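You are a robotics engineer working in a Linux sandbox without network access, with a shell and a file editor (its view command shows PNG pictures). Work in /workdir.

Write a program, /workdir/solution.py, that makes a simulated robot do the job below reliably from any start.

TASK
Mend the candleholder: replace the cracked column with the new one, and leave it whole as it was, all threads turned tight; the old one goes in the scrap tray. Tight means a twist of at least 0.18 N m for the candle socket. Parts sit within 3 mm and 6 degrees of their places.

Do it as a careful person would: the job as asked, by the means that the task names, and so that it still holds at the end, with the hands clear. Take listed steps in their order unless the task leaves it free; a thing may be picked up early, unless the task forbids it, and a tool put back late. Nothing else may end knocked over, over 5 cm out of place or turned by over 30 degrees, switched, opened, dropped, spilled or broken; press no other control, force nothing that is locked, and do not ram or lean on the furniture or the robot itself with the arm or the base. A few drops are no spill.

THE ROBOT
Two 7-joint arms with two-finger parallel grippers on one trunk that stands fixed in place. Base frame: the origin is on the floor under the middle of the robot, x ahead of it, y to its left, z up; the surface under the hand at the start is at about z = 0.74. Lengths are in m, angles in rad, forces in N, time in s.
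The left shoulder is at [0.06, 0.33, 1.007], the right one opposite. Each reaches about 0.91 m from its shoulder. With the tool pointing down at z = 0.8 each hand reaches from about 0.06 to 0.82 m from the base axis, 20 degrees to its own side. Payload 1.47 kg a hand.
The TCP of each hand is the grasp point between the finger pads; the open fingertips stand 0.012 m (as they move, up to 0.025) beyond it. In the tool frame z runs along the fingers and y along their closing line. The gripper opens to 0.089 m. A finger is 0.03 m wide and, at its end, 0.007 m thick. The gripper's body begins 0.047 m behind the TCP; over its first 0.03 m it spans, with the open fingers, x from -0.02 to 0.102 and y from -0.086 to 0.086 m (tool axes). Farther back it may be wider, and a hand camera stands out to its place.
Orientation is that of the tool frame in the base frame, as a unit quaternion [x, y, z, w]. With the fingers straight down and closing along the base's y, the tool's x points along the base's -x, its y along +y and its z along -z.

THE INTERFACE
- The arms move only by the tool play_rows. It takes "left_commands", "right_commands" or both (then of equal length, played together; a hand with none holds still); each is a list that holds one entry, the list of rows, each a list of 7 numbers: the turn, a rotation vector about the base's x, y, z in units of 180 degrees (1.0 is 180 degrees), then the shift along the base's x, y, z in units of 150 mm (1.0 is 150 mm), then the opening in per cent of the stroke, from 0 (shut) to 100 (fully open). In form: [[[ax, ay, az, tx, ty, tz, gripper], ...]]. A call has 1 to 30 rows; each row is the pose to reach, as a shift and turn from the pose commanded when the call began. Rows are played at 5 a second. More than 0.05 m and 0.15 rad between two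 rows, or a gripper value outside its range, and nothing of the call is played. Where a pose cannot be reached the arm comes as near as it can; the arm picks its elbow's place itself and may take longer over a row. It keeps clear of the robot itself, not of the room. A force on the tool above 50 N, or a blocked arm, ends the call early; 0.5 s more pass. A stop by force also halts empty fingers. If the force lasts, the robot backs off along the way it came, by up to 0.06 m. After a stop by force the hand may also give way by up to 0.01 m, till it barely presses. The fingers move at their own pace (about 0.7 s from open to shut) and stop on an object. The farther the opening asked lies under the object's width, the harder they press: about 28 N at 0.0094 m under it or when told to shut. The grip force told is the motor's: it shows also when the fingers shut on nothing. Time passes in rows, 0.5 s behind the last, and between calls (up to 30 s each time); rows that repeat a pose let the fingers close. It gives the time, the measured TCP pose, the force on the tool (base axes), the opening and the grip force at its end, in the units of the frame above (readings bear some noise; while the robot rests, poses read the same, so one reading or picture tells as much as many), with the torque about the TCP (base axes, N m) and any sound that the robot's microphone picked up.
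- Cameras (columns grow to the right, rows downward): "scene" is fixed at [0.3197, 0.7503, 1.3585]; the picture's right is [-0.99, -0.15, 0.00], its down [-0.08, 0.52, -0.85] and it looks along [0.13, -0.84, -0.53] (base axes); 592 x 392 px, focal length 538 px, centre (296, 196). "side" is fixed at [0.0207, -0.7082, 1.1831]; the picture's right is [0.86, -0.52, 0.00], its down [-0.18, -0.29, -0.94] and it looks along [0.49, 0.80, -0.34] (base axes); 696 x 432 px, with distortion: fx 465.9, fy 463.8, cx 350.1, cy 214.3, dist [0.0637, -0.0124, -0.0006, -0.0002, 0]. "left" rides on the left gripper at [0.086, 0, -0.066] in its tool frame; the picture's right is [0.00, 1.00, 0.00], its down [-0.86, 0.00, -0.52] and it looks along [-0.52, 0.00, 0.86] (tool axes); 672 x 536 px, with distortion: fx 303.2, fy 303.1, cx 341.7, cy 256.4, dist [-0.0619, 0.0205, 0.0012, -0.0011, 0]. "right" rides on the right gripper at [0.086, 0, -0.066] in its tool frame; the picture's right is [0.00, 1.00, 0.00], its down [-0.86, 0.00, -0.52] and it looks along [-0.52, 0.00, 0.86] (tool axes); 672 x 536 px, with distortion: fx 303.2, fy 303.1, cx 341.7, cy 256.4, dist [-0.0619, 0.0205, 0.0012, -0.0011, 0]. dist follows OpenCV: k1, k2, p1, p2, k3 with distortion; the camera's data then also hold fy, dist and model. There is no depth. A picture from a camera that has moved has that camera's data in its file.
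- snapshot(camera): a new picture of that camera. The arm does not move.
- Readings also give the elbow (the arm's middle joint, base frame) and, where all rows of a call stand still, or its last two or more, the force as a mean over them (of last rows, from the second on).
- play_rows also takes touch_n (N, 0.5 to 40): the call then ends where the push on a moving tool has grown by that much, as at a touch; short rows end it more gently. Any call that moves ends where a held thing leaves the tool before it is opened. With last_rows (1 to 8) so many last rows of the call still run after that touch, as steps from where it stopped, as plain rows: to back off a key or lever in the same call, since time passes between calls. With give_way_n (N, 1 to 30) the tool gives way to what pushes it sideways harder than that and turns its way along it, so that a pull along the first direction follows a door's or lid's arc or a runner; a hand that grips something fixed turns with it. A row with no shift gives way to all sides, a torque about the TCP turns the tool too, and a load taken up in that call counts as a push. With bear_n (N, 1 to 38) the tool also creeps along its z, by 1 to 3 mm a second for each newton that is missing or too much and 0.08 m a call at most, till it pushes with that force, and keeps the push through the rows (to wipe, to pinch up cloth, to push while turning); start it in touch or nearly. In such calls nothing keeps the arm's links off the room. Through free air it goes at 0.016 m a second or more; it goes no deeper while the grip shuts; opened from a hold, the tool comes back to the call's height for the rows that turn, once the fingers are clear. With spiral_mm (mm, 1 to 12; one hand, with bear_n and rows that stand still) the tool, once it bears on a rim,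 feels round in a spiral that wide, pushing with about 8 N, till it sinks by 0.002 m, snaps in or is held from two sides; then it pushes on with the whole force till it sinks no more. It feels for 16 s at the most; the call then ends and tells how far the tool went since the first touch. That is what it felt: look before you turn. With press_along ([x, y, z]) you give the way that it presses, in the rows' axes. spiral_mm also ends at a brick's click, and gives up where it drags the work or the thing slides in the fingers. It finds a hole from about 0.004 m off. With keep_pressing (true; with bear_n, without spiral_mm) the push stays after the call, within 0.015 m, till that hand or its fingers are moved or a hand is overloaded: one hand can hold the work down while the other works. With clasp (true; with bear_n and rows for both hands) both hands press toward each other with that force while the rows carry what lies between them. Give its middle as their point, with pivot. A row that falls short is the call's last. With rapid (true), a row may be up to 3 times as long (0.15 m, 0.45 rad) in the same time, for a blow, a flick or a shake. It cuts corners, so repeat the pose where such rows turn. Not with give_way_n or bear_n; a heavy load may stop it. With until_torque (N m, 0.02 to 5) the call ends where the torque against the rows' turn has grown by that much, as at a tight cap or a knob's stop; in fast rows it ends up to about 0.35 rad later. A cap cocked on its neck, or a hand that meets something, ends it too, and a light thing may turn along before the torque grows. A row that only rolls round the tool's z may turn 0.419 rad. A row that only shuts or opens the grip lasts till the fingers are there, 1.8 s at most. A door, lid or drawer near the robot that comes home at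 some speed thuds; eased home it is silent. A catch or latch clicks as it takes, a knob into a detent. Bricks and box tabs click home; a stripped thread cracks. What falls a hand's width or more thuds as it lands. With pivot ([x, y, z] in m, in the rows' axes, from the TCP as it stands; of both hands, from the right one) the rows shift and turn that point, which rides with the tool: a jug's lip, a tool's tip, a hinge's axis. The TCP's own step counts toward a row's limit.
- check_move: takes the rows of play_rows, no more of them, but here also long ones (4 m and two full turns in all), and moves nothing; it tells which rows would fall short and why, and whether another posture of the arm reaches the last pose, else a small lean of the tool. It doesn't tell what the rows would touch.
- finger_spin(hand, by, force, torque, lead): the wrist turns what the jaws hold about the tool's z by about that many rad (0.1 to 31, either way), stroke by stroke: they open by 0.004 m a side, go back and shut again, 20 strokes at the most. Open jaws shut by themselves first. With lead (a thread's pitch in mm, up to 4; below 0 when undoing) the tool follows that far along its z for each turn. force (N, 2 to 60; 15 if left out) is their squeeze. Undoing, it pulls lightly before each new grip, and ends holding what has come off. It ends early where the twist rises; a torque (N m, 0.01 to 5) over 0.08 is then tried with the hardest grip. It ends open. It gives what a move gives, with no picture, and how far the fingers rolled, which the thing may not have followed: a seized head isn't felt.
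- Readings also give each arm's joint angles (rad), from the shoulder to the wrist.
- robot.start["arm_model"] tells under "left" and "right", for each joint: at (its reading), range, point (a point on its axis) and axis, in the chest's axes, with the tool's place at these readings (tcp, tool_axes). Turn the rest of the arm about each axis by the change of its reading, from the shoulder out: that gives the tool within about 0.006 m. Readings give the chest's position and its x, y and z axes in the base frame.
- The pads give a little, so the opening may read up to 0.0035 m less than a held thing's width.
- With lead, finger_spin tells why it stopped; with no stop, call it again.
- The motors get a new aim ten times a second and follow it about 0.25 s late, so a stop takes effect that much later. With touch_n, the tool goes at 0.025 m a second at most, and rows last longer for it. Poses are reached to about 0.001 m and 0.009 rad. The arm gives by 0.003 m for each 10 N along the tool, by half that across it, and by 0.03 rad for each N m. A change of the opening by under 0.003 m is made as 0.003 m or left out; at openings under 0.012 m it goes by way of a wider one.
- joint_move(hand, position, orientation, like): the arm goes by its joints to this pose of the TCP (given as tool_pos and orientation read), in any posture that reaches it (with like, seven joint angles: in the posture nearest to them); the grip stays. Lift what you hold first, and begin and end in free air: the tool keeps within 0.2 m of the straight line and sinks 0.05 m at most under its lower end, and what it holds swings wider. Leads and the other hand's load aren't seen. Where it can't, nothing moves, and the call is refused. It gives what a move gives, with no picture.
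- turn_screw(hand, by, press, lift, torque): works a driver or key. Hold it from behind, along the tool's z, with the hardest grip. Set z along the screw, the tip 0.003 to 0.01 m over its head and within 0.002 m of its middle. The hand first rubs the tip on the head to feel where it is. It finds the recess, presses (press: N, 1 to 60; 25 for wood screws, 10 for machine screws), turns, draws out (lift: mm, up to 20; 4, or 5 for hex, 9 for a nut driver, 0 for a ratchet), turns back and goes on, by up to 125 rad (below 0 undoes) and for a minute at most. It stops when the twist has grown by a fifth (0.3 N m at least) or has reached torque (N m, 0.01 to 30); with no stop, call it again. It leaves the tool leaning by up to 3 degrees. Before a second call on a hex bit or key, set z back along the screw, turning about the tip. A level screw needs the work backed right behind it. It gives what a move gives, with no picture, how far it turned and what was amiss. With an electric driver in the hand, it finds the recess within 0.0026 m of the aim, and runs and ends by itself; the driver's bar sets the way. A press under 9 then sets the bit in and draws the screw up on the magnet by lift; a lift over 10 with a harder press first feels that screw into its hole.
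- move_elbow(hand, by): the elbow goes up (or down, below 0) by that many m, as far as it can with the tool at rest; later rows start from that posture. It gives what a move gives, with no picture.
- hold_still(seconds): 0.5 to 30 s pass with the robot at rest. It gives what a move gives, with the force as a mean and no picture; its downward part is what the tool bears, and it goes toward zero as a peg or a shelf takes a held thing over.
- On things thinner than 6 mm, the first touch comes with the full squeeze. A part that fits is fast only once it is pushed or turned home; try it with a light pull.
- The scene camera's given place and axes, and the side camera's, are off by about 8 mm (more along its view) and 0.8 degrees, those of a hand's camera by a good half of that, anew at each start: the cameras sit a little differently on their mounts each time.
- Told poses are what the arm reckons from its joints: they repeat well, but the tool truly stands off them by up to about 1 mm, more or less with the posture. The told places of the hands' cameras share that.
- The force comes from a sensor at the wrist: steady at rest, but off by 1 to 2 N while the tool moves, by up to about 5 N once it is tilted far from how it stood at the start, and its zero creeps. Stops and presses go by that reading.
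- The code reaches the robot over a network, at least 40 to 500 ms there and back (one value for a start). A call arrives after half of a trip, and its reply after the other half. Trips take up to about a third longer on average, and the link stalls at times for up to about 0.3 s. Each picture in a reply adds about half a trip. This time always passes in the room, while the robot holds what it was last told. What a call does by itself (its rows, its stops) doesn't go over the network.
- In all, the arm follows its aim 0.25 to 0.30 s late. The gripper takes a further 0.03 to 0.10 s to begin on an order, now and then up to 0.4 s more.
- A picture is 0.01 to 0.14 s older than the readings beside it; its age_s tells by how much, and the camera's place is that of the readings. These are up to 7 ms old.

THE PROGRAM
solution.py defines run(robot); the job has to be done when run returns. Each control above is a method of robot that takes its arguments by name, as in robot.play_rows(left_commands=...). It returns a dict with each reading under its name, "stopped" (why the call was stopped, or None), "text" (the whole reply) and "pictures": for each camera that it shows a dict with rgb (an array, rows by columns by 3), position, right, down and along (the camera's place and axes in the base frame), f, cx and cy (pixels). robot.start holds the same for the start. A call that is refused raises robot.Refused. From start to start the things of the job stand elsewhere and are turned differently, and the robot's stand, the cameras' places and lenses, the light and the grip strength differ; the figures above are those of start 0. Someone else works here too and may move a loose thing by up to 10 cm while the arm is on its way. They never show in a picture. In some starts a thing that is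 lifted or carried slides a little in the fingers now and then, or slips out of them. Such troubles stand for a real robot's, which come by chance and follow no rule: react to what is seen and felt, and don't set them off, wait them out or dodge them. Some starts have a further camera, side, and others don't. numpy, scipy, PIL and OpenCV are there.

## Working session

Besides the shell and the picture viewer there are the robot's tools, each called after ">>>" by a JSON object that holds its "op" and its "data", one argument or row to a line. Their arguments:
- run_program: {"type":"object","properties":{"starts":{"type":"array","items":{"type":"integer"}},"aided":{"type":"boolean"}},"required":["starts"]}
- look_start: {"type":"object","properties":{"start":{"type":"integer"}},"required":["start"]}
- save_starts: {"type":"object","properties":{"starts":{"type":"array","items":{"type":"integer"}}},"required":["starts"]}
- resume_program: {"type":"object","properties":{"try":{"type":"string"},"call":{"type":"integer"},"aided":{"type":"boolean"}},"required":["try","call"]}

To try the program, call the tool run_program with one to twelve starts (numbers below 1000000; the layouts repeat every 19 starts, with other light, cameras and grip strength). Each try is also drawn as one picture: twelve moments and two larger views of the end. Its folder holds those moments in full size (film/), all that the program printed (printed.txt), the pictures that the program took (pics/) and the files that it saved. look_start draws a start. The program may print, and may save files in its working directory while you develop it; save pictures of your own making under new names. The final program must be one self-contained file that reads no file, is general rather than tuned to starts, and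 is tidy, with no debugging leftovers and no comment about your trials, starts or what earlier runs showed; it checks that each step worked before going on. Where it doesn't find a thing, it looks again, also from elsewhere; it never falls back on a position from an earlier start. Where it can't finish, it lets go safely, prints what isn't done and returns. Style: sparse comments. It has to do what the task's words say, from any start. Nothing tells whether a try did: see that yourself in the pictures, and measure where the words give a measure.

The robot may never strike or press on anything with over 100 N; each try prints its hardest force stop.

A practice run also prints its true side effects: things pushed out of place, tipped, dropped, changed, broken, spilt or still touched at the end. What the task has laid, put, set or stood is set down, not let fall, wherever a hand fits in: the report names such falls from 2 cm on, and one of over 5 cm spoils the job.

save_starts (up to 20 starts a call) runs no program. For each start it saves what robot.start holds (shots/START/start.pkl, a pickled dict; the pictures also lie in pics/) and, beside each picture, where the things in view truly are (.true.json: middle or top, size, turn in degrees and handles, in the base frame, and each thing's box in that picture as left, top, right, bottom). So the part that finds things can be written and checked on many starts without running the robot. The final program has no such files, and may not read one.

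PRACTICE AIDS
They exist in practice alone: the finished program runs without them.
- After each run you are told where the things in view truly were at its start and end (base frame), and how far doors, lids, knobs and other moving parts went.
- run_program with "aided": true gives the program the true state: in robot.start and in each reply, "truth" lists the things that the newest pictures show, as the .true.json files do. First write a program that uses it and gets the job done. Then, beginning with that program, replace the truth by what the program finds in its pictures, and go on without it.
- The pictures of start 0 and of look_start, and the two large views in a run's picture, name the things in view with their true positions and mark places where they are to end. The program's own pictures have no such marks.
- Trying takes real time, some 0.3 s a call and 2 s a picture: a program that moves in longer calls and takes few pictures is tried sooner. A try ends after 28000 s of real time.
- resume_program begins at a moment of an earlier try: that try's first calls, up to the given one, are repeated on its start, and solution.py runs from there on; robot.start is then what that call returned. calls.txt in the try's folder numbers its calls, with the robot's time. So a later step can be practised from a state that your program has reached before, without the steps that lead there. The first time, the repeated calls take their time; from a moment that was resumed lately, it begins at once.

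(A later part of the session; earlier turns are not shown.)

```bash
cd /workdir && ls && wc -l src/*.py && cat build.sh ed.py lg.sh && cat src/a_head.py src/b_things.py
```

```text
build.sh
cal.pkl
dev.py
dv.py
e1.py
e2.py
e3.py
e4.py
ed.py
lg.sh
lib0.py
mont.py
o1.txt
o2.txt
ov.py
pics
prof0.pkl
runs
sheet.py
shots
solution.py
src
start0
t1.py
t10.py
t11.py
t12.py
t2.py
t20.py
t21.py
t22.py
t23.py
t24.py
t25.py
t26.py
t27.py
t28.py
t29.py
t3.py
t30.py
t31.py
t4.py
t5.py
t6.py
t7.py
t8.py
t9.py
v
x1.py
x2.py
x3.py
x4.py
   68 src/a_head.py
  126 src/a_vis.py
  129 src/b_things.py
  232 src/c_view.py
  120 src/d_arm.py
  269 src/e_bench.py
  383 src/f_job.py
  448 src/old_e_job.py
  126 src/old_vis.py
   77 src/z_debug.py
 1978 total
#!/bin/bash
# build.sh [final | experiment.py]
cd /workdir
cat src/a_head.py src/b_things.py src/c_view.py src/d_arm.py src/e_bench.py src/f_job.py > solution.py
[ "$1" = final ] || cat src/z_debug.py $1 >> solution.py
python -c "import ast;ast.parse(open('solution.py').read())"; wc -l solution.py
def sub(f,a,b,n=1):
    f='src/'+f; s=open(f).read(); assert s.count(a)>=1,(f,a); open(f,'w').write(s.replace(a,b) if n==0 else s.replace(a,b,n))
def between(f,a,b,new):
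    f='src/'+f; s=open(f).read(); i=s.index(a); j=s.index(b,i) if b else len(s); open(f,'w').write(s[:i]+new+s[j:])
#!/bin/bash
# lg.sh RUN : events of all starts of a run
for d in runs/$1_*; do echo "== $d $(tail -1 $d/printed.txt)"; grep -E 'SLID|SEATED|DROP|PRINT|MOVED|TEXT|POSTURE|ident|found|REFUSED|Error|insp \S+( \S+)? False|foot False' $d/log.txt | grep -v -E "MOVED candle socket.*'unscrew'|is mended" | sed -e "s/; the commanded pose is now the measured one//" -e "s/'//g" -e 's/  */ /g' | cut -c1-${2:-190}; done
"""Mends the candleholder: takes it apart, swaps the column and builds it up again."""
import copy
import itertools

import cv2
import numpy as np
from scipy import ndimage
from scipy.optimize import least_squares
from scipy.spatial.transform import Rotation as Rot

TABLE = 0.74
UP = np.array([0.0, 0.0, 1.0])
DOWN = Rot.from_quat([0, 1, 0, 0])
STROKE, REACH = 0.089, 0.68
TRAY_HALF, TRAY_FLOOR, TRAY_RIM = 0.0625, TABLE + 0.004, TABLE + 0.028
THREAD, LEAD, SWEEP = 0.005, 0.00125 / (2 * np.pi), 4.5
TIGHT = 0.22
LEAN = 0.55
PLAIN = 0.18
CELL = 0.004
GRID = np.stack(np.meshgrid(np.arange(0.08, 0.92, CELL), np.arange(-0.56, 0.8, CELL), indexing='ij'), -1)
SLIDING = np.diag([0.01, 0.01, 0, 0, 0, 0.15])[[0, 1, 5]]
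ROCKING = np.diag([0.002, 0.002, 0.002, 0.05, 0.05, 0])[:5]


class Mishap(Exception):
    """A step went wrong and can be tried again."""


class Stuck(Exception):
    """The job can't be finished."""


def unit(v):
    return v / np.maximum(np.linalg.norm(v, axis=-1, keepdims=True), 1e-12)


def distance(a, b):
    return np.linalg.norm(np.asarray(a)[..., :2] - np.asarray(b)[..., :2], axis=-1)


def wrap(angle):
    return (angle + np.pi) % (2 * np.pi) - np.pi


def bearing(v):
    return np.arctan2(v[1], v[0])


def heading(angle):
    return np.stack([np.cos(angle), np.sin(angle), np.zeros_like(angle)], -1)


def facing(yaw, pitch=0.0):
    """The tool's orientation; with pitch above zero the fingers lean toward the heading."""
    return Rot.from_euler('ZY', [yaw, -pitch]) * DOWN


def fingertip(opening):
    """How far the fingers reach beyond the TCP."""
    return np.sqrt(0.055 ** 2 - (0.0355 - (STROKE - opening) / 2) ** 2) - 0.03


def level(xy, z):
    xy = np.asarray(xy)[..., :2]
    return np.concatenate([xy, np.full(xy.shape[:-1] + (1,), z)], -1)


class Solid:
    """A turned thing: its profile as (radius, height) in mm, the range of its tint, and its pose."""

    def __init__(self, name, profile, tint=None, seat=0):
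        self.name, self.tint, self.seat = name, tint, TABLE + seat / 1000
        self.profile = np.array(profile) / 1000
        self.radius, self.height = self.profile.max(0)
        self.base, self.axis = None, UP

    @property
    def middle(self):
        return self.base + self.axis * self.height / 2

    @property
    def tilt(self):
        return np.arccos(np.clip(self.axis[2], -1, 1))

    @property
    def bottom(self):
        return self.base[2] - self.support(-self.axis[2])

    @property
    def top(self):
        return self.base[2] + self.support(self.axis[2])

    def support(self, cosine):
        return np.max(self.profile @ [np.sqrt(max(1 - cosine ** 2, 0)), cosine])

    def at(self, base, axis=UP):
        other = copy.copy(self)
        other.base, other.axis = np.array(base, float), unit(np.array(axis, float))
        return other

    def moved(self, shift, turn=(0, 0, 0)):
        axis = Rot.from_rotvec(turn).apply(self.axis)
        return self.at(self.middle + shift - axis * self.height / 2, axis)

    def resting(self, xy, axis=UP, floor=TABLE):
        other = self.at(level(xy, floor) - axis * self.height / 2, axis)
        return other.moved(UP * (floor - other.bottom))

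    def lying_tilt(self):
        return min(np.radians(np.arange(70, 111)), key=lambda t: self.support(-np.cos(t)) + np.cos(t) * self.height / 2)

    def hoops(self, grow=0.0, count=16):
        first = unit(np.cross(self.axis, [0.6, 0.7, 0.4]))
        circle = heading(np.linspace(0, 2 * np.pi, count, endpoint=False))[:, :2] @ [first, np.cross(self.axis, first)]
        radii, heights = self.profile.T
        heights = heights + grow * np.linspace(-1, 1, len(heights))
        return self.base + heights[:, None, None] * self.axis + (radii + grow)[:, None, None] * circle

    def contour(self, eye, step=0.002):
        """Points on the silhouette as seen from the eye, and its direction there."""
        height = (eye - self.base) @ self.axis
        out = eye - self.base - height * self.axis + 1e-7 * np.cross(self.axis, [0.6, 0.7, 0.4])
        frame = np.array([unit(out), np.cross(self.axis, unit(out)), self.axis])
        far = np.linalg.norm(out)
        r, z = np.vstack([[0, self.profile[0, 1]], self.profile, [0, self.height]]).T
        cos = (r[:-1] * np.diff(z) + np.diff(r) * (height - z[:-1])) / (far * np.maximum(np.diff(z), 1e-9))
        path = np.column_stack([np.repeat(r, 2)[1:-1], np.repeat(z, 2)[1:-1], np.repeat(np.arccos(np.clip(cos, -1, 1)), 2)])
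        d = np.diff(path, axis=0)
        length = np.sqrt(d[:, 0] ** 2 + d[:, 1] ** 2 + (path[1:, 0] * d[:, 2]) ** 2)
        length[::2] *= np.abs(cos) < 1
        run = np.r_[0, np.cumsum(length + 1e-12)]
        stations = np.arange(step / 2, run[-1], step)
        here, ahead = ([np.interp(s, run, column) for column in path.T] for s in (stations, stations + 1e-6))
        here, ahead = (np.column_stack([pr * np.cos(pa), pr * np.sin(pa), pz]) for pr, pz, pa in (here, ahead))
        span = np.linspace(-1, 1, 81) * max(0.08, self.height)
        sight = here[:, None] + unit([far, 0, height] - here)[:, None] * span[:, None]
        wall = np.interp(sight[..., 2], z[1:-1], r[1:-1], 0, 0)
        keep = ~np.any(np.hypot(sight[..., 0], sight[..., 1]) < wall - 0.00015, 1)
        points, tangent = here[keep], unit(ahead - here)[keep]
        return (np.vstack([points, points * [1, -1, 1]]) @ frame + self.base,
                np.vstack([tangent, tangent * [-1, 1, -1]]) @ frame)


class Foot(Solid):
    """The marble foot, which is measured by its bright upper rim."""

    def contour(self, eye, step=0.002):
        radius, height = self.profile[1]
        angles = np.arange(0, 2 * np.pi, step / radius)
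        return self.base + UP * height + radius * heading(angles), heading(angles + np.pi / 2)


class Part(Solid):
    """A part to handle. Heights over its bottom, in mm: hold for the TCP while it stands, waist for the pads while
    it lies, and mark for a dark spot, with its radius, that tells its ends apart. Gap is the opening to take it."""

    def __init__(self, name, profile, tint, seat, hold, waist, gap, mark=None):
        super().__init__(name, profile, tint, seat)
        self.hold, self.waist, self.gap = hold / 1000, waist / 1000, gap / 1000
        self.mark = mark and np.array(mark) / 1000

    @property
    def upright(self):
        return self.tilt < 0.5

    def attitudes(self):
        tilt = self.lying_tilt()
        return [UP, -UP, *(np.sin(tilt) * heading(np.arange(0, 2 * np.pi, np.pi / 12)) + np.cos(tilt) * UP)]

    def grip_place(self, yaw, pitch=0.0):
        """Where the TCP goes to take the part as it rests."""
        if self.upright:
            return self.base + UP * self.hold
        waist = self.base + self.axis * (self.waist if self.tilt < 2.5 else min(self.waist, 0.025))
        depth = min(0.016, (waist[2] - self.bottom - 0.002 - 0.015 * np.sin(pitch)) / np.cos(pitch))
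        return waist - facing(yaw, pitch).apply([0, 0, fingertip(2 * self.radius) - depth])


def envelope(name, things):
    """One solid round things that stand on the same axis."""
    heights = np.arange(0, max(thing.seat + thing.height for thing in things) - TABLE + 1e-6, 0.002)
    radii = np.max([np.interp(heights + TABLE - thing.seat, *thing.profile.T[::-1], 0, 0) for thing in things], 0)
    profile = cv2.approxPolyDP((1000 * np.column_stack([radii, heights])).astype(np.float32), 0.8, False)
    return Solid(name, profile[:, 0].astype(float), (0.12, 4))


FOOT = [(56, 0), (56.3, 16), (52, 20)]
ROD = [(24, 0), (17, 8), (4, 8.5), (4, 93)]
COLUMN = [(16.2, 0), (21.1, 5.9), (25, 13.2), (27.4, 24.3), (26.4, 34.9), (21.5, 48.7), (15.8, 61.6), (17.4, 70)]
GALLERY = [(28.3, 0), (29.5, 4), (30.7, 17)]
SOCKET = [(11.5, 0), (13.1, 3), (8, 7.5), (8, 11), (12.4, 12.2), (14.8, 22), (14.7, 37), (15.1, 40)]
CANDLE = [(9.1, 0), (11.1, 4), (10.6, 56.8)]
CHIMNEY = [(25.2, 0), (25, 12), (27.8, 22), (30.8, 33), (31.8, 45), (30.7, 60), (26.3, 78), (23.4, 92), (22.2, 105),
           (23, 120)]
```

```bash
cd /workdir && cat src/c_view.py
```

```text
class View:
    """A hand camera's picture, with the camera's place corrected by the measured error of its mount."""

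    def __init__(self, picture, mount, hand):
        told = np.column_stack([picture[k] for k in ('right', 'down', 'along')])
        self.told = np.array(picture['position'], float), Rot.from_matrix(told).as_matrix()
        self.focal = np.array([picture['f'], picture.get('fy', picture['f'])], float)
        self.centre = np.array([picture['cx'], picture['cy']], float)
        self.dist = np.array(picture.get('dist', np.zeros(5)), float)
        self.hand = hand
        self.set_mount(mount)
        self.measure_colours(np.asarray(picture['rgb'], np.float32))

    def set_mount(self, mount):
        place, axes = self.told
        self.eye = place + axes @ mount[:3]
        self.axes = axes @ Rot.from_rotvec(mount[3:]).as_matrix()

    def measure_colours(self, rgb):
        """Tint and warmth are zero on the blue table, in light and shade, and in the tray; warmth is linear."""
        red, green, blue = cv2.split(cv2.GaussianBlur(rgb, (0, 0), 0.7))
        ratio = np.log((red + 4) / (blue + 4))
        lit = blue > min(45, np.median(blue))
        table = np.percentile(ratio[lit], 12)
        for _ in range(4):
            plain = lit & (np.abs(ratio - table) < 0.1)
            table = np.median(ratio[plain])
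        redness = (red + 4) * (blue + 4) / (green + 4) ** 2
        self.red = redness > 1.25 * np.median(redness[plain])
        backdrop = ndimage.binary_opening(self.red & (red > 25), np.ones((7, 7)))
        self.tint = np.where(backdrop, 0, ratio - table)
        self.warmth = np.where(backdrop, 0, (red + 4) * np.exp(-table) - blue - 4) / (np.median(blue[plain]) + 4)
        self.grey = red + green + blue + 12

    def project(self, points):
        c = (points - self.eye) @ self.axes
        n = c[..., :2] / np.maximum(c[..., 2:], 0.25 * np.hypot(c[..., :1], c[..., 1:2]) + 1e-6)
        x, y = n[..., 0], n[..., 1]
        k1, k2, p1, p2, k3 = self.dist
        r2 = np.minimum(x * x + y * y, 3.0)
        radial = 1 + r2 * (k1 + r2 * (k2 + r2 * k3))
        u = x * radial + 2 * p1 * x * y + p2 * (r2 + 2 * x * x)
        v = y * radial + p1 * (r2 + 2 * y * y) + 2 * p2 * x * y
        return np.stack([u, v], -1) * self.focal + self.centre

    def screen(self, things, grow=0.003):
        """Leaves the hand, the picture's border and these things out of what is measured."""
        self.open = np.zeros(self.tint.shape, np.uint8)
        self.open[4:-55, 4:-4] = 1
        hoops = [thing.hoops(grow) for thing in things]
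        for corners in self.hand + [np.vstack(pair) for h in hoops for pair in zip(h, h[1:])]:
            if np.any((corners - self.eye) @ self.axes[:, 2] > 0):
                cv2.fillConvexPoly(self.open, cv2.convexHull(self.project(corners).astype(np.int32)), 0)

    def shows(self, px):
        return lookup(self.open, px) > 0

    def outline(self, thing, step=0.002):
        """The thing's contour: its points, their pixels and the outward normals there."""
        points, tangent = thing.contour(self.eye, step)
        px = self.project(points)
        return points, px, unit(self.project(points + 1e-4 * tangent) - px)[:, ::-1] * [-1, 1]

    def edges(self, thing, reach):
        """Contour points of the thing for which an edge is seen nearby, with that edge and its normal."""
        points, px, normal = self.outline(thing)
        t = np.arange(-reach - 2, reach + 2.01, 0.5)
        line = px[:, None] + normal[:, None] * t[:, None]
        values = sum(sample(self.warmth, line + normal[:, None, ::-1] * [-s, s]) for s in (-1.2, 0, 1.2)) / 3
        fall, t = values[:, :-4] - values[:, 4:], t[2:-2]
        best = 1 + np.argmax((fall * np.exp(-0.5 * (t / reach) ** 2))[:, 1:-1], 1)
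        a, b, c = (fall[np.arange(len(px)), best + k] for k in (-1, 0, 1))
        offset = t[best] + 0.5 * np.clip(0.5 * (a - c) / np.minimum(a - 2 * b + c, -1e-6), -1, 1)
        edge = px + normal * offset[:, None]
        good = self.shows(px) & self.shows(edge) & (b > min(0.4 * thing.tint[0], 0.07))
        if not isinstance(thing, Foot):
            good &= sample(self.tint, edge + 5 * normal) < min(PLAIN, 1.5 * thing.tint[0])
        return points[good], edge[good], normal[good]

    def agreement(self, thing, least=0.7, shifts=np.zeros(2)):
        """The share of the contour, shifted by so many pixels, with the thing's colour within and table without."""
        _, px, normal = self.outline(thing, 0.003)
        px = px + shifts[..., None, :]
        seen = self.shows(px)
        within, beyond = lookup(self.tint, px - 3 * normal), lookup(self.tint, px + 4 * normal)
        step = np.clip((within - beyond) / thing.tint[0], 0, 1) * (within < thing.tint[1]) * (beyond < PLAIN)
        return (step * seen).sum(-1) / np.maximum(seen.sum(-1), max(least * len(normal), 1))

    def darkness(self, part):
        """How much darker than its surroundings the place of the part's mark is."""
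        spot = part.base + part.axis * part.mark[0]
        size = 2 * int(2 * part.mark[1] * self.focal[0] / np.linalg.norm(spot - self.eye)) + 3
        around = ndimage.grey_closing(self.grey, size)
        return np.mean(sample(1 - self.grey / around, self.project(spot + part.axis * np.array([[-0.001], [0], [0.001]]))))


def lookup(image, px):
    at = np.clip(np.rint(px).astype(int), 0, np.array(image.shape[::-1]) - 1)
    return image[at[..., 1], at[..., 0]]


def sample(image, px):
    return ndimage.map_coordinates(image, [px[..., 1], px[..., 0]], order=1, mode='nearest')


def fit(views, thing, freedom=SLIDING, reaches=(6, 3, 2, 2)):
    """Moves the thing onto its edges; each row of freedom is a likely shift and turn."""
    start, amounts = thing, np.zeros(len(freedom))
    for reach in reaches:
        slopes, misses = [], []
        for view in views:
            points, edge, normal = view.edges(thing, reach)
            px = view.project(points)
            motion = freedom[:, None, :3] + np.cross(freedom[:, None, 3:], points - thing.middle)
            slopes.append(((view.project(points + 1e-3 * motion) - px) * normal).sum(-1).T / 1e-3)
            misses.append(((edge - px) * normal).sum(-1))
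        slope = np.vstack(slopes)
        if len(slope) < 8:
            break
        miss = np.concatenate(misses) + slope @ amounts
        for _ in range(4):
            weight = 0.5 / (1 + ((miss - slope @ amounts) / (0.3 * reach)) ** 2)
            amounts = np.linalg.solve(slope.T * weight @ slope + np.eye(len(freedom)), slope.T * weight @ miss)
        thing = start.moved(*np.split(amounts @ freedom, 2))
    return thing


def agreement(views, thing, least=0.7):
    return np.mean([view.agreement(thing, least) for view in views])


def search(views, thing, near, radius, axes=(UP,), floor=TABLE):
    """The best place on the floor for the thing within the radius, in any of these attitudes, and its agreement."""
    cells = GRID[::3, ::3].reshape(-1, 2)
    cells = cells[distance(cells, near) < radius]
    around = level(cells, TABLE)[:, None] + (max(thing.radius, thing.height / 2) + 0.02) * heading(np.arange(0, 6.2, 0.4))
    likely = np.zeros(len(cells), bool)
    for view in views:
        px = view.project(level(cells, TABLE + min(thing.radius, thing.height / 2)))
        tint = lookup(view.tint, px)
        alone = np.mean(lookup(view.tint, view.project(around)) < PLAIN, 1) > 0.35
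        likely |= view.shows(px) & (tint > thing.tint[0]) & (tint < thing.tint[1]) & alone
    steps = level(np.mgrid[-8:9, -8:9].reshape(2, -1).T * 0.0022, 0)
    found = []
    for seed, axis in itertools.product(np.unique(np.round(cells[likely] / 0.024), axis=0) * 0.024, axes):
        guess = thing.resting(seed, axis, floor)
        scores = sum(view.agreement(guess, 0.7, view.project(guess.middle + steps) - view.project(guess.middle))
                     for view in views)
        found.append((scores.max(), guess.moved(steps[scores.argmax()])))
    found = [fit(views, guess) for _, guess in sorted(found, key=lambda f: -f[0])[:5 + len(axes) // 3]]
    return max(((guess, agreement(views, guess)) for guess in found), key=lambda f: f[1], default=(None, 0.0))


def right_way_round(views, part):
    """The part as found or end for end, whichever its outline and mark speak for."""
    axis = part.axis * [-1, -1, 1] if abs(part.axis[2]) < 0.5 else -part.axis
    twin = fit(views, part.resting(part.middle, axis, part.bottom))

    def merit(guess):
        mark = 0 if part.mark is None else np.mean([view.darkness(guess) for view in views])
        return agreement(views, guess) + mark

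    return max(part, twin, key=merit)


def search_tray(view):
    """The tray's middle and turn, or None."""
    px = view.project(level(GRID, TRAY_RIM))
    seen = view.shows(px).astype(np.float32)
    red = seen * lookup(view.red, px)
    window = np.moveaxis(np.mgrid[-30:31, -30:31], 0, -1) * CELL

    def share(votes, band):
        band = band.astype(np.float32)
        return cv2.filter2D(votes, -1, band) / np.maximum(cv2.filter2D(seen, -1, band), 0.3 * band.sum())

    best = (0.75, None)
    for yaw in np.arange(0, np.pi / 2, 0.08):
        out = np.abs(window @ heading(np.array([yaw, yaw + np.pi / 2]))[:, :2].T).max(-1) - TRAY_HALF
        score = share(red, (out < 0) & (out > -0.02)) * share(seen - red, (out > 0) & (out < 0.02))
        if score.max() > best[0]:
            best = score.max(), (GRID.reshape(-1, 2)[score.argmax()], yaw)
    return best[1]


class Camera:
    """Learns how a hand camera sits on its mount, from sets of views of one standing thing."""

    def __init__(self):
        self.mount = np.zeros(6)
        self.sets, self.places = [], []

    def calibrate(self, views, thing, screens):
        """The thing at its measured place, or None where the views don't agree on one."""
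        x = np.concatenate([self.mount] + self.places + [thing.base[:2]])
        for reach in (6, 3, 2) if self.sets else (20, 14, 8, 4, 2, 2):
            marks = []
            for view in views:
                view.set_mount(x[:6])
                view.screen([s.at(level(x[-2:], s.base[2])) for s in screens])
                points, edge, normal = view.edges(thing, reach)
                if len(points) > 25:
                    marks.append((view, points - level(thing.base, 0), edge, normal))
                elif view in views[-2:]:
                    return None
            x = least_squares(self.misses, x, args=(self.sets + [marks],), loss='soft_l1', f_scale=0.3, x_scale=1e-3).x
            thing = thing.at(level(x[-2:], thing.base[2]), thing.axis)
        if max(np.median(np.abs(self.miss(x[:6], x[-2:], *mark))) for mark in marks) > 0.8:
            return None
        self.mount, self.places = x[:6], list(x[6:].reshape(-1, 2))
        self.sets.append(marks)
        return thing

    @staticmethod
    def miss(mount, place, view, offsets, edge, normal):
        view.set_mount(mount)
        return ((view.project(offsets + level(place, 0)) - edge) * normal).sum(1)

    def misses(self, x, sets):
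        found = [self.miss(x[:6], place, *mark) for place, marks in zip(x[6:].reshape(-1, 2), sets) for mark in marks]
        return np.concatenate(found + [x[:3] / 0.02, x[3:6] / 0.03])


def hand_boxes(opening):
    """The corners of boxes round the fingers and their links, in the tool frame."""
    half, tip = opening / 2, fingertip(opening)
    boxes = [(half - 0.001, half + 0.01, tip + 0.002, tip - 0.06), (half, half + 0.02, tip - 0.012, tip - 0.06),
             (half, half + 0.045, tip - 0.04, -0.06)]
    return [np.array([[x, side * y, z] for x in (-0.018, 0.018) for y in box[:2] for z in box[2:]])
            for side in (-1, 1) for box in boxes]
```

```bash
cd /workdir && cat src/d_arm.py src/e_bench.py
```

```text
class Arm:
    """One arm. A pose is x, y, z, yaw and pitch; the load is kept in the tool frame."""

    def __init__(self, robot, side):
        self.robot, self.side = robot, side
        self.sense = 1 if side == 'left' else -1
        self.shoulder = np.array([0.06, 0.33 * self.sense])
        self.camera = Camera()
        self.grip = 100.0
        self.load = None
        self.read(robot.start)

    def read(self, reply):
        self.place = np.array(reply[self.side + '_tool_pos'])
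        self.turn = Rot.from_quat(reply[self.side + '_orientation'])
        self.width = reply[self.side + '_gripper_width']
        self.force = reply[self.side + '_ft_force'][2]
        self.torque = reply[self.side + '_ft_torque'][2]
        self.wrist = reply[self.side + '_joint angles'][6]
        _, across, along = self.turn.as_matrix().T
        self.yaw = bearing(across) - np.pi / 2
        self.pitch = np.arctan2(along @ heading(self.yaw), -along[2])

    @property
    def pose(self):
        return np.array([*self.place, self.yaw, self.pitch])

    @property
    def held(self):
        return self.load.at(self.place + self.turn.apply(self.load.base), self.turn.apply(self.load.axis))

    @property
    def drop(self):
        return self.place[2] - self.held.bottom

    @property
    def hang(self):
        """The drop to allow for, as the load may slide."""
        return max(self.drop, self.load.height + 0.005)

    def in_hand(self, part):
        back = self.turn.inv()
        return part.at(back.apply(part.base - self.place), back.apply(part.axis))

    def reaches(self, xy):
        return 0.15 < distance(xy, self.shoulder) < REACH

    def azimuth(self, xy):
        return bearing(xy[:2] - self.shoulder)

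    def wrist_at(self, xy, yaw):
        return wrap(self.sense * (yaw - self.azimuth(xy)) - np.pi)

    def unwound(self, xy, yaw):
        """The yaw, give or take full turns, that the wrist reaches without passing its limit."""
        likely = self.yaw + wrap(self.azimuth(xy) - self.azimuth(self.place))
        likely += self.sense * (self.wrist_at(xy, yaw) - self.wrist)
        return likely + wrap(yaw - likely)

    def play(self, rows, **options):
        """Plays rows of turn and shift, and tells whether they were stopped."""
        rows = [[*map(float, row[:3] / np.pi), *map(float, row[3:] / 0.15), self.grip] for row in np.array(rows)]
        reply = self.robot.play_rows(**{self.side + '_commands': [rows]}, **options)
        self.read(reply)
        if self.load and self.width < 0.012:
            self.load = None
            raise Mishap('it is not in the fingers')
        return reply['stopped'] is not None

    def follow(self, stations, pace=0.035, **options):
        yaw = self.yaw
        while len(stations):
            poses = [np.array([*self.place, yaw + wrap(self.yaw - yaw), self.pitch])]
            for station in stations:
                step = station - poses[-1]
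                count = int(max(np.linalg.norm(step[:3]) / pace, np.linalg.norm(step[3:]) / 0.125)) + 1
                poses += list(np.linspace(poses[-1], station, count + 1)[1:])
            poses, stations = poses[1:24], poses[24:]
            rows = [np.r_[(facing(*pose[3:]) * self.turn.inv()).as_rotvec(), pose[:3] - self.place] for pose in poses]
            if self.play(rows if stations else rows + rows[-1:], **options):
                return True
            yaw = poses[-1][3]
        return False

    def go(self, place, pitch=0.0, pace=0.035, **options):
        return self.follow([np.array([*place, self.yaw, pitch])], pace, **options)

    def shift(self, step, pace=0.035, **options):
        count = min(int(np.linalg.norm(step) / pace) + 1, 30)
        return self.play(np.linspace(np.zeros(6), np.r_[0, 0, 0, step], count + 1)[1:], **options)

    def settle(self, place):
        for _ in range(3):
            if np.linalg.norm(self.place - place) < 0.0005:
                break
            self.go(place)

    def roll(self, angle, pace=0.4, **options):
        count = int(np.ceil(abs(angle) / pace - 1e-9)) or 1
        return self.play(np.linspace(np.zeros(6), [0, 0, angle, 0, 0, 0], count + 1)[1:], **options)

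    def roll_to(self, wrist):
        self.roll(self.sense * (wrist - self.wrist))

    def jaws(self, opening):
        self.grip = 100 * float(np.clip(opening / STROKE, 0, 1))
        self.play(np.zeros((2, 6)))

    def release(self):
        self.load = None
        self.jaws(self.width + 0.018)
        self.shift(self.turn.apply([0, 0, -0.065]))

    def look(self, screens=()):
        picture = self.robot.snapshot(camera=self.side)['pictures'][self.side]
        view = View(picture, self.camera.mount, [self.place + self.turn.apply(box) for box in hand_boxes(self.width)])
        view.screen(screens)
        return view


class Bench:
    """What is known of the table and the things on it, and how a hand moves and looks among them."""

    def __init__(self, robot):
        self.left, self.right = Arm(robot, 'left'), Arm(robot, 'right')
        self.foot = Foot('marble foot', FOOT, (0.3, 0.8))
        self.rod = Solid('rod', ROD, seat=20)
        self.old = Part('cracked column', COLUMN, (0.45, 1.6), seat=28, hold=42, waist=28, gap=85)
        self.new = Part('new column', COLUMN, (0.2, 0.5), seat=28, hold=42, waist=28, gap=85)
        self.gallery = Part('gallery', GALLERY, (0.6, 4), seat=98, hold=24, waist=8, gap=85, mark=(2, 4.5))
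        self.socket = Part('candle socket', SOCKET, (0.5, 4), seat=102, hold=44, waist=28, gap=50)
        self.candle = Part('candle', CANDLE, (0.7, 1.7), seat=119, hold=52, waist=32, gap=50, mark=(60, 1))
        self.chimney = Part('chimney', CHIMNEY, (0.06, 0.3), seat=102, hold=103, waist=100, gap=89)
        self.stack = [self.old, self.gallery, self.socket, self.candle, self.chimney]
        self.loose, self.felt_for = {}, set()
        self.screwed = True
        self.tray = None
        self.bare = np.zeros(GRID.shape[:2], bool)
        self.room, self.clutter = np.zeros(GRID.shape[:2]), np.zeros((0, 3))

    def holder(self):
        return envelope('candleholder', [self.foot, self.rod] + self.stack).at(self.foot.base)

    def on_foot(self):
        return [thing.at(level(self.foot.base, thing.seat)) for thing in [self.rod] + self.stack]

    def things(self, but=None):
        loose = [thing for part, thing in self.loose.items() if part is not but]
        return loose if but is self.foot else loose + [self.holder()]

    def floor(self, xy):
        return TRAY_FLOOR if distance(xy, self.tray[0]) < TRAY_HALF else TABLE

    def obstacles(self, but=None):
        angles = np.arange(0, 2 * np.pi, 0.15)
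        rim = heading(angles + self.tray[1]) * TRAY_HALF / np.abs(heading(angles)).max(1)[:, None]
        points = [thing.hoops().reshape(-1, 3) for thing in self.things(but)]
        return np.vstack(points + [self.clutter, level(self.tray[0], TRAY_RIM) + rim])

    def chart(self, views):
        """Notes where the table is bare; whatever else is unknown counts as rising steeply."""
        for view in views:
            px = view.project(level(GRID, TABLE))
            self.bare |= view.shows(px) & (np.abs(lookup(view.tint, px)) < 0.7 * PLAIN)
        for thing in self.things():
            self.bare |= distance(GRID, thing.middle) < thing.radius + 0.03
        self.bare |= distance(GRID, self.tray[0]) < 1.7 * TRAY_HALF
        unknown = ndimage.binary_opening(~self.bare, np.ones((5, 5)))
        unknown[[0, -1]] = unknown[:, [0, -1]] = True
        self.room = CELL * ndimage.distance_transform_edt(~unknown)
        tops = TABLE + np.minimum(0.01 + 2.5 * CELL * ndimage.distance_transform_edt(unknown), 0.27)
        self.clutter = np.dstack([GRID, tops])[::3, ::3][unknown[::3, ::3]]

    def open_table(self, spots):
        """How far each spot is from the table's edge and from whatever is unknown."""
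        return lookup(self.room, (spots - GRID[0, 0])[..., ::-1] / CELL)

    def clearance(self, spots, but=None):
        """How far each spot is from the nearest thing, with low things counted as farther off."""
        gaps = [self.open_table(spots) + 0.025, distance(spots, self.tray[0]) - 0.065]
        for thing in self.things(but):
            gaps.append(distance(spots, thing.middle) - max(thing.radius, np.sin(thing.tilt) * thing.height / 2))
        return np.min(gaps, 0)

    def free_spot(self, part, arms):
        """The place next to the holder where these arms can set a part down and take it again."""
        spots = GRID[::4, ::4].reshape(-1, 2)
        cost = distance(spots, self.foot.base) + 10 * np.maximum(0.115 - self.clearance(spots, part), 0)
        cost += 30 * np.maximum(0.08 - self.open_table(spots), 0)
        for arm in arms:
            cost += 10 * (np.abs(distance(spots, arm.shoulder) - 0.44) > 0.19)
        return spots[cost.argmin()]

    def roomy_spot(self, arm, part):
        """A place where the hand can lean far over, both toward the shoulder and away from it."""
        spots = GRID[::4, ::4].reshape(-1, 2)
        spots = spots[(np.abs(distance(spots, arm.shoulder) - 0.49) < 0.05) & (spots[:, 1] * arm.sense > -0.05)]
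        outward = unit(spots - arm.shoulder)
        room = np.min([self.clearance(spots + outward * step, part) for step in (-0.2, -0.1, 0, 0.06)], 0)
        return spots[np.argmax(np.minimum(room, 0.16) - 0.02 * distance(spots, self.foot.base))]

    @staticmethod
    def headroom(arm, xy, yaw, obstacles, margin, opening):
        """The lowest height of the TCP at which the hand and its load keep clear of the obstacles."""
        behind = (xy[:2] - obstacles[:, :2]) @ heading(yaw)[:2]
        across = np.abs((xy[:2] - obstacles[:, :2]) @ heading(yaw + np.pi / 2)[:2])
        boxes = [(-0.022, 0.112, 0.086, -0.045), (-0.015, 0.015, opening / 2 + 0.012, fingertip(opening))]
        if arm.load:
            corners = arm.load.hoops().reshape(-1, 3)
            boxes.append((corners[:, 0].min(), corners[:, 0].max(), corners[:, 1].max(), arm.hang))
        return max(obstacles[(behind > front - margin) & (behind < back + margin) & (across < half + margin), 2]
                   .max(initial=0) + drop + margin for front, back, half, drop in boxes)

    def choose_yaw(self, arm, place, but=None, options=None):
        """The first option, of yaw and opening, that leaves the hand room at this place; else the least cramped."""
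        if options is None:
            options = [(arm.sense * np.pi / 2 + np.radians(a), arm.width) for a in sorted(range(-165, 181, 15), key=abs)]
        obstacles = self.obstacles(but)
        options = [option for option in options if abs(arm.wrist_at(place, option[0])) < 2.6]
        for margin in (0.025, 0.012, 0.003):
            needs = [self.headroom(arm, place, yaw, obstacles, margin, opening) for yaw, opening in options]
            if min(needs) < place[2]:
                return options[np.argmax(np.array(needs) < place[2])]
        return options[np.argmin(needs)]

    def travel(self, arm, place, yaw):
        """Takes the upright hand to the place, no higher than the things on the way ask for."""
        goal = np.array([*place, arm.unwound(place, yaw), 0])
        length = distance(place, arm.place)
        path = np.linspace(arm.pose, goal, int(max(length / 0.02, abs(goal[3] - arm.yaw) / 0.12)) + 2)
        obstacles = self.obstacles()
        needs = np.array([self.headroom(arm, pose, pose[3], obstacles, 0.022, arm.width) for pose in path])
        run = np.linspace(0, length, len(path))
        path[:, 2] = np.maximum(path[:, 2], (needs - 1.5 * np.abs(run - run[:, None])).max(1))
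        path[1:-1, 2] = ndimage.maximum_filter1d(path[:, 2], 3)[1:-1]
        if arm.follow([*path, goal]) or distance(arm.place, place) > 0.025:
            raise Mishap('the hand did not get there')

    @staticmethod
    def overfly(arm, place, yaw):
        """Goes high over everything to the place."""
        height = 1.03 + (arm.hang if arm.load else 0.02)
        arm.follow([np.array([*level(arm.place, max(arm.place[2], height)), arm.yaw, 0]),
                    np.array([*level(place, max(place[2], height)), arm.unwound(place, yaw), 0])])

    def rest(self, arm):
        self.overfly(arm, np.array([0.25, 0.42 * arm.sense, 1.12]), arm.sense * np.pi / 2)

    def look_outs(self, arm):
        """Views of the whole table, one after the other."""
        for x, y, yaw in [(0.5, 0.2, np.pi), (0.42, -0.05, np.pi), (0.42, 0, 4.5), (0.42, 0.1, 0.4), (0.42, 0.4, 1.9)]:
            self.overfly(arm, np.array([x, y * arm.sense, 1.12]), yaw * arm.sense)
            yield arm.look([arm.held] if arm.load else [])

    def circle(self, arm, thing, count):
        """Views of the thing from above it, with the wrist turned by even steps."""
        obstacles = self.obstacles()
        height = max(self.headroom(arm, thing.middle, yaw, obstacles, 0.02, arm.width) for yaw in np.arange(0, 6.2, 0.3))
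        wrists = np.linspace(2.1, -2.1, 3) if count == 3 else np.pi + np.clip(
            arm.wrist_at(thing.middle, arm.sense * np.pi / 2), -2.4, -0.7) - np.array([0, np.pi])
        self.travel(arm, level(thing.middle, max(height, thing.top + 0.045)),
                    arm.azimuth(thing.middle) + arm.sense * (wrists[0] + np.pi))
        views = [arm.look()]
        for wrist in wrists[1:]:
            arm.roll_to(wrist)
            views.append(arm.look())
        return views

    def survey(self):
        """Finds the holder, the new column and the tray, and measures the left camera on the holder's foot."""
        self.rest(self.right)
        holder = envelope('candleholder', [self.foot, self.rod] + self.stack)
        for _ in range(3):
            best, views = {holder: (None, 0.6), self.new: (None, 0.75)}, []
            for view in self.look_outs(self.left):
                views.append(view)
                self.tray = search_tray(view) or self.tray
                for thing in best:
                    best[thing] = max(best[thing], search([view], thing, (0.45, 0.1), 0.6), key=lambda found: found[1])
                if len(views) > 1 and self.tray and all(found for found, _ in best.values()):
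                    break
            else:
                continue
            self.foot.base, self.loose[self.new] = best[holder][0].base, best[self.new][0]
            self.chart(views)
            if self.measure_foot(views + self.circle(self.left, self.holder(), 3)):
                return
        raise Stuck('the candleholder, the new column and the tray were not all made out')

    def measure_foot(self, views):
        foot = self.left.camera.calibrate(views, self.foot, self.on_foot())
        if foot:
            self.foot.base = foot.base
            self.chart(views)
        return foot is not None

    def sight_holder(self):
        """Hovers over the holder and measures its foot; gives its top part as it sits there, if that is seen."""
        for _ in range(3):
            views = self.circle(self.left, self.holder(), 2)
            if self.measure_foot(views):
                return self.seated(views)
            self.find_holder(views)
        raise Mishap('the candleholder could not be measured')

    def seated(self, views):
        """The top part of the stack as the views show it, straight or cocked, or None."""
        part = self.stack.pop()
        for view in views:
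            view.screen(self.things())
        self.stack.append(part)
        cocked = [UP + lean * heading(angle) for lean in (0.2, 0.45) for angle in np.arange(0, 6.2, np.pi / 4)]
        for axes, freedom in ([UP], 0.1 * SLIDING), (cocked, ROCKING):
            guesses = [part.at(level(self.foot.base, part.seat + rise), axis) for rise in (0, THREAD) for axis in axes]
            guesses.sort(key=lambda guess: -agreement(views, guess, 0.2))
            best = max((fit(views, guess, freedom) for guess in guesses[:4]), key=lambda guess: agreement(views, guess, 0.2))
            if agreement(views, best, 0.2) > 0.55:
                return best
        return None

    def check_foot(self, view):
        """Measures the foot anew in one view, and tells whether it is still about there."""
        view.screen(self.on_foot() + ([self.left.held] if self.left.load else []))
        foot = fit([view], self.foot)
        points, edge, normal = view.edges(foot, 2)
        sharp = np.abs(((edge - view.project(points)) * normal).sum(1)) < 0.8
        if sharp.sum() < max(30, 0.6 * view.shows(view.outline(foot)[1]).sum()):
            return False
        self.foot.base = foot.base
        return True

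    def find_holder(self, views):
        for view in itertools.chain(views, self.look_outs(self.left)):
            view.screen([self.left.held] if self.left.load else [])
            found, score = search([view], self.holder(), self.foot.base, 0.18)
            if score > 0.6:
                self.foot.base = found.base
                return
        raise Stuck('the candleholder is not to be seen')

    def find_tray(self, arm, view):
        view.screen([arm.held] + self.things())
        for view in itertools.chain([view], self.look_outs(arm)):
            tray = search_tray(view)
            if tray:
                self.tray = tray
                return
        raise Stuck('the tray is not to be seen')

    def find(self, arm, part, near):
        """Looks for a part that is not where it was: back on the holder, or anywhere on the table."""
        def nearby():
            for yaw in 0.5 * np.pi, 1.5 * np.pi, np.pi:
                self.overfly(arm, level(near + unit(arm.shoulder - near) * max(distance(near, arm.shoulder) - 0.55, 0), 0), yaw)
                yield arm.look()

        arm.go(level(arm.place, max(arm.place[2], 1.0)), arm.pitch)
        arm.jaws(STROKE)
        over_holder = arm is self.left and distance(near, self.foot.base) < 0.04
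        if over_holder:
            self.stack.append(part)
            if self.sight_holder():
                return
            self.stack.pop()
        for view in itertools.chain(nearby(), self.look_outs(arm)):
            view.screen(self.things())
            thing, score = search([view], part, near, 0.7, part.attitudes())
            if score > 0.7 and self.identify(arm, part, thing):
                return
        if not over_holder or part in self.felt_for:
            raise Stuck(f'the {part.name} is not to be seen')
        self.felt_for.add(part)
        self.stack.append(part)

    def identify(self, arm, part, thing):
        """Makes out from close by how the part rests; one beyond reach is left to the other arm."""
        self.loose[part] = thing
        if not arm.reaches(thing.middle):
            return True
        views = self.circle(arm, thing, 3)
        for view in views:
            view.screen(self.things(part))
        thing, score = search(views, part, thing.middle, 0.05, part.attitudes(), self.floor(thing.middle))
        del self.loose[part]
        if score > 0.6:
            self.loose[part] = right_way_round(views, thing)
        return part in self.loose
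```

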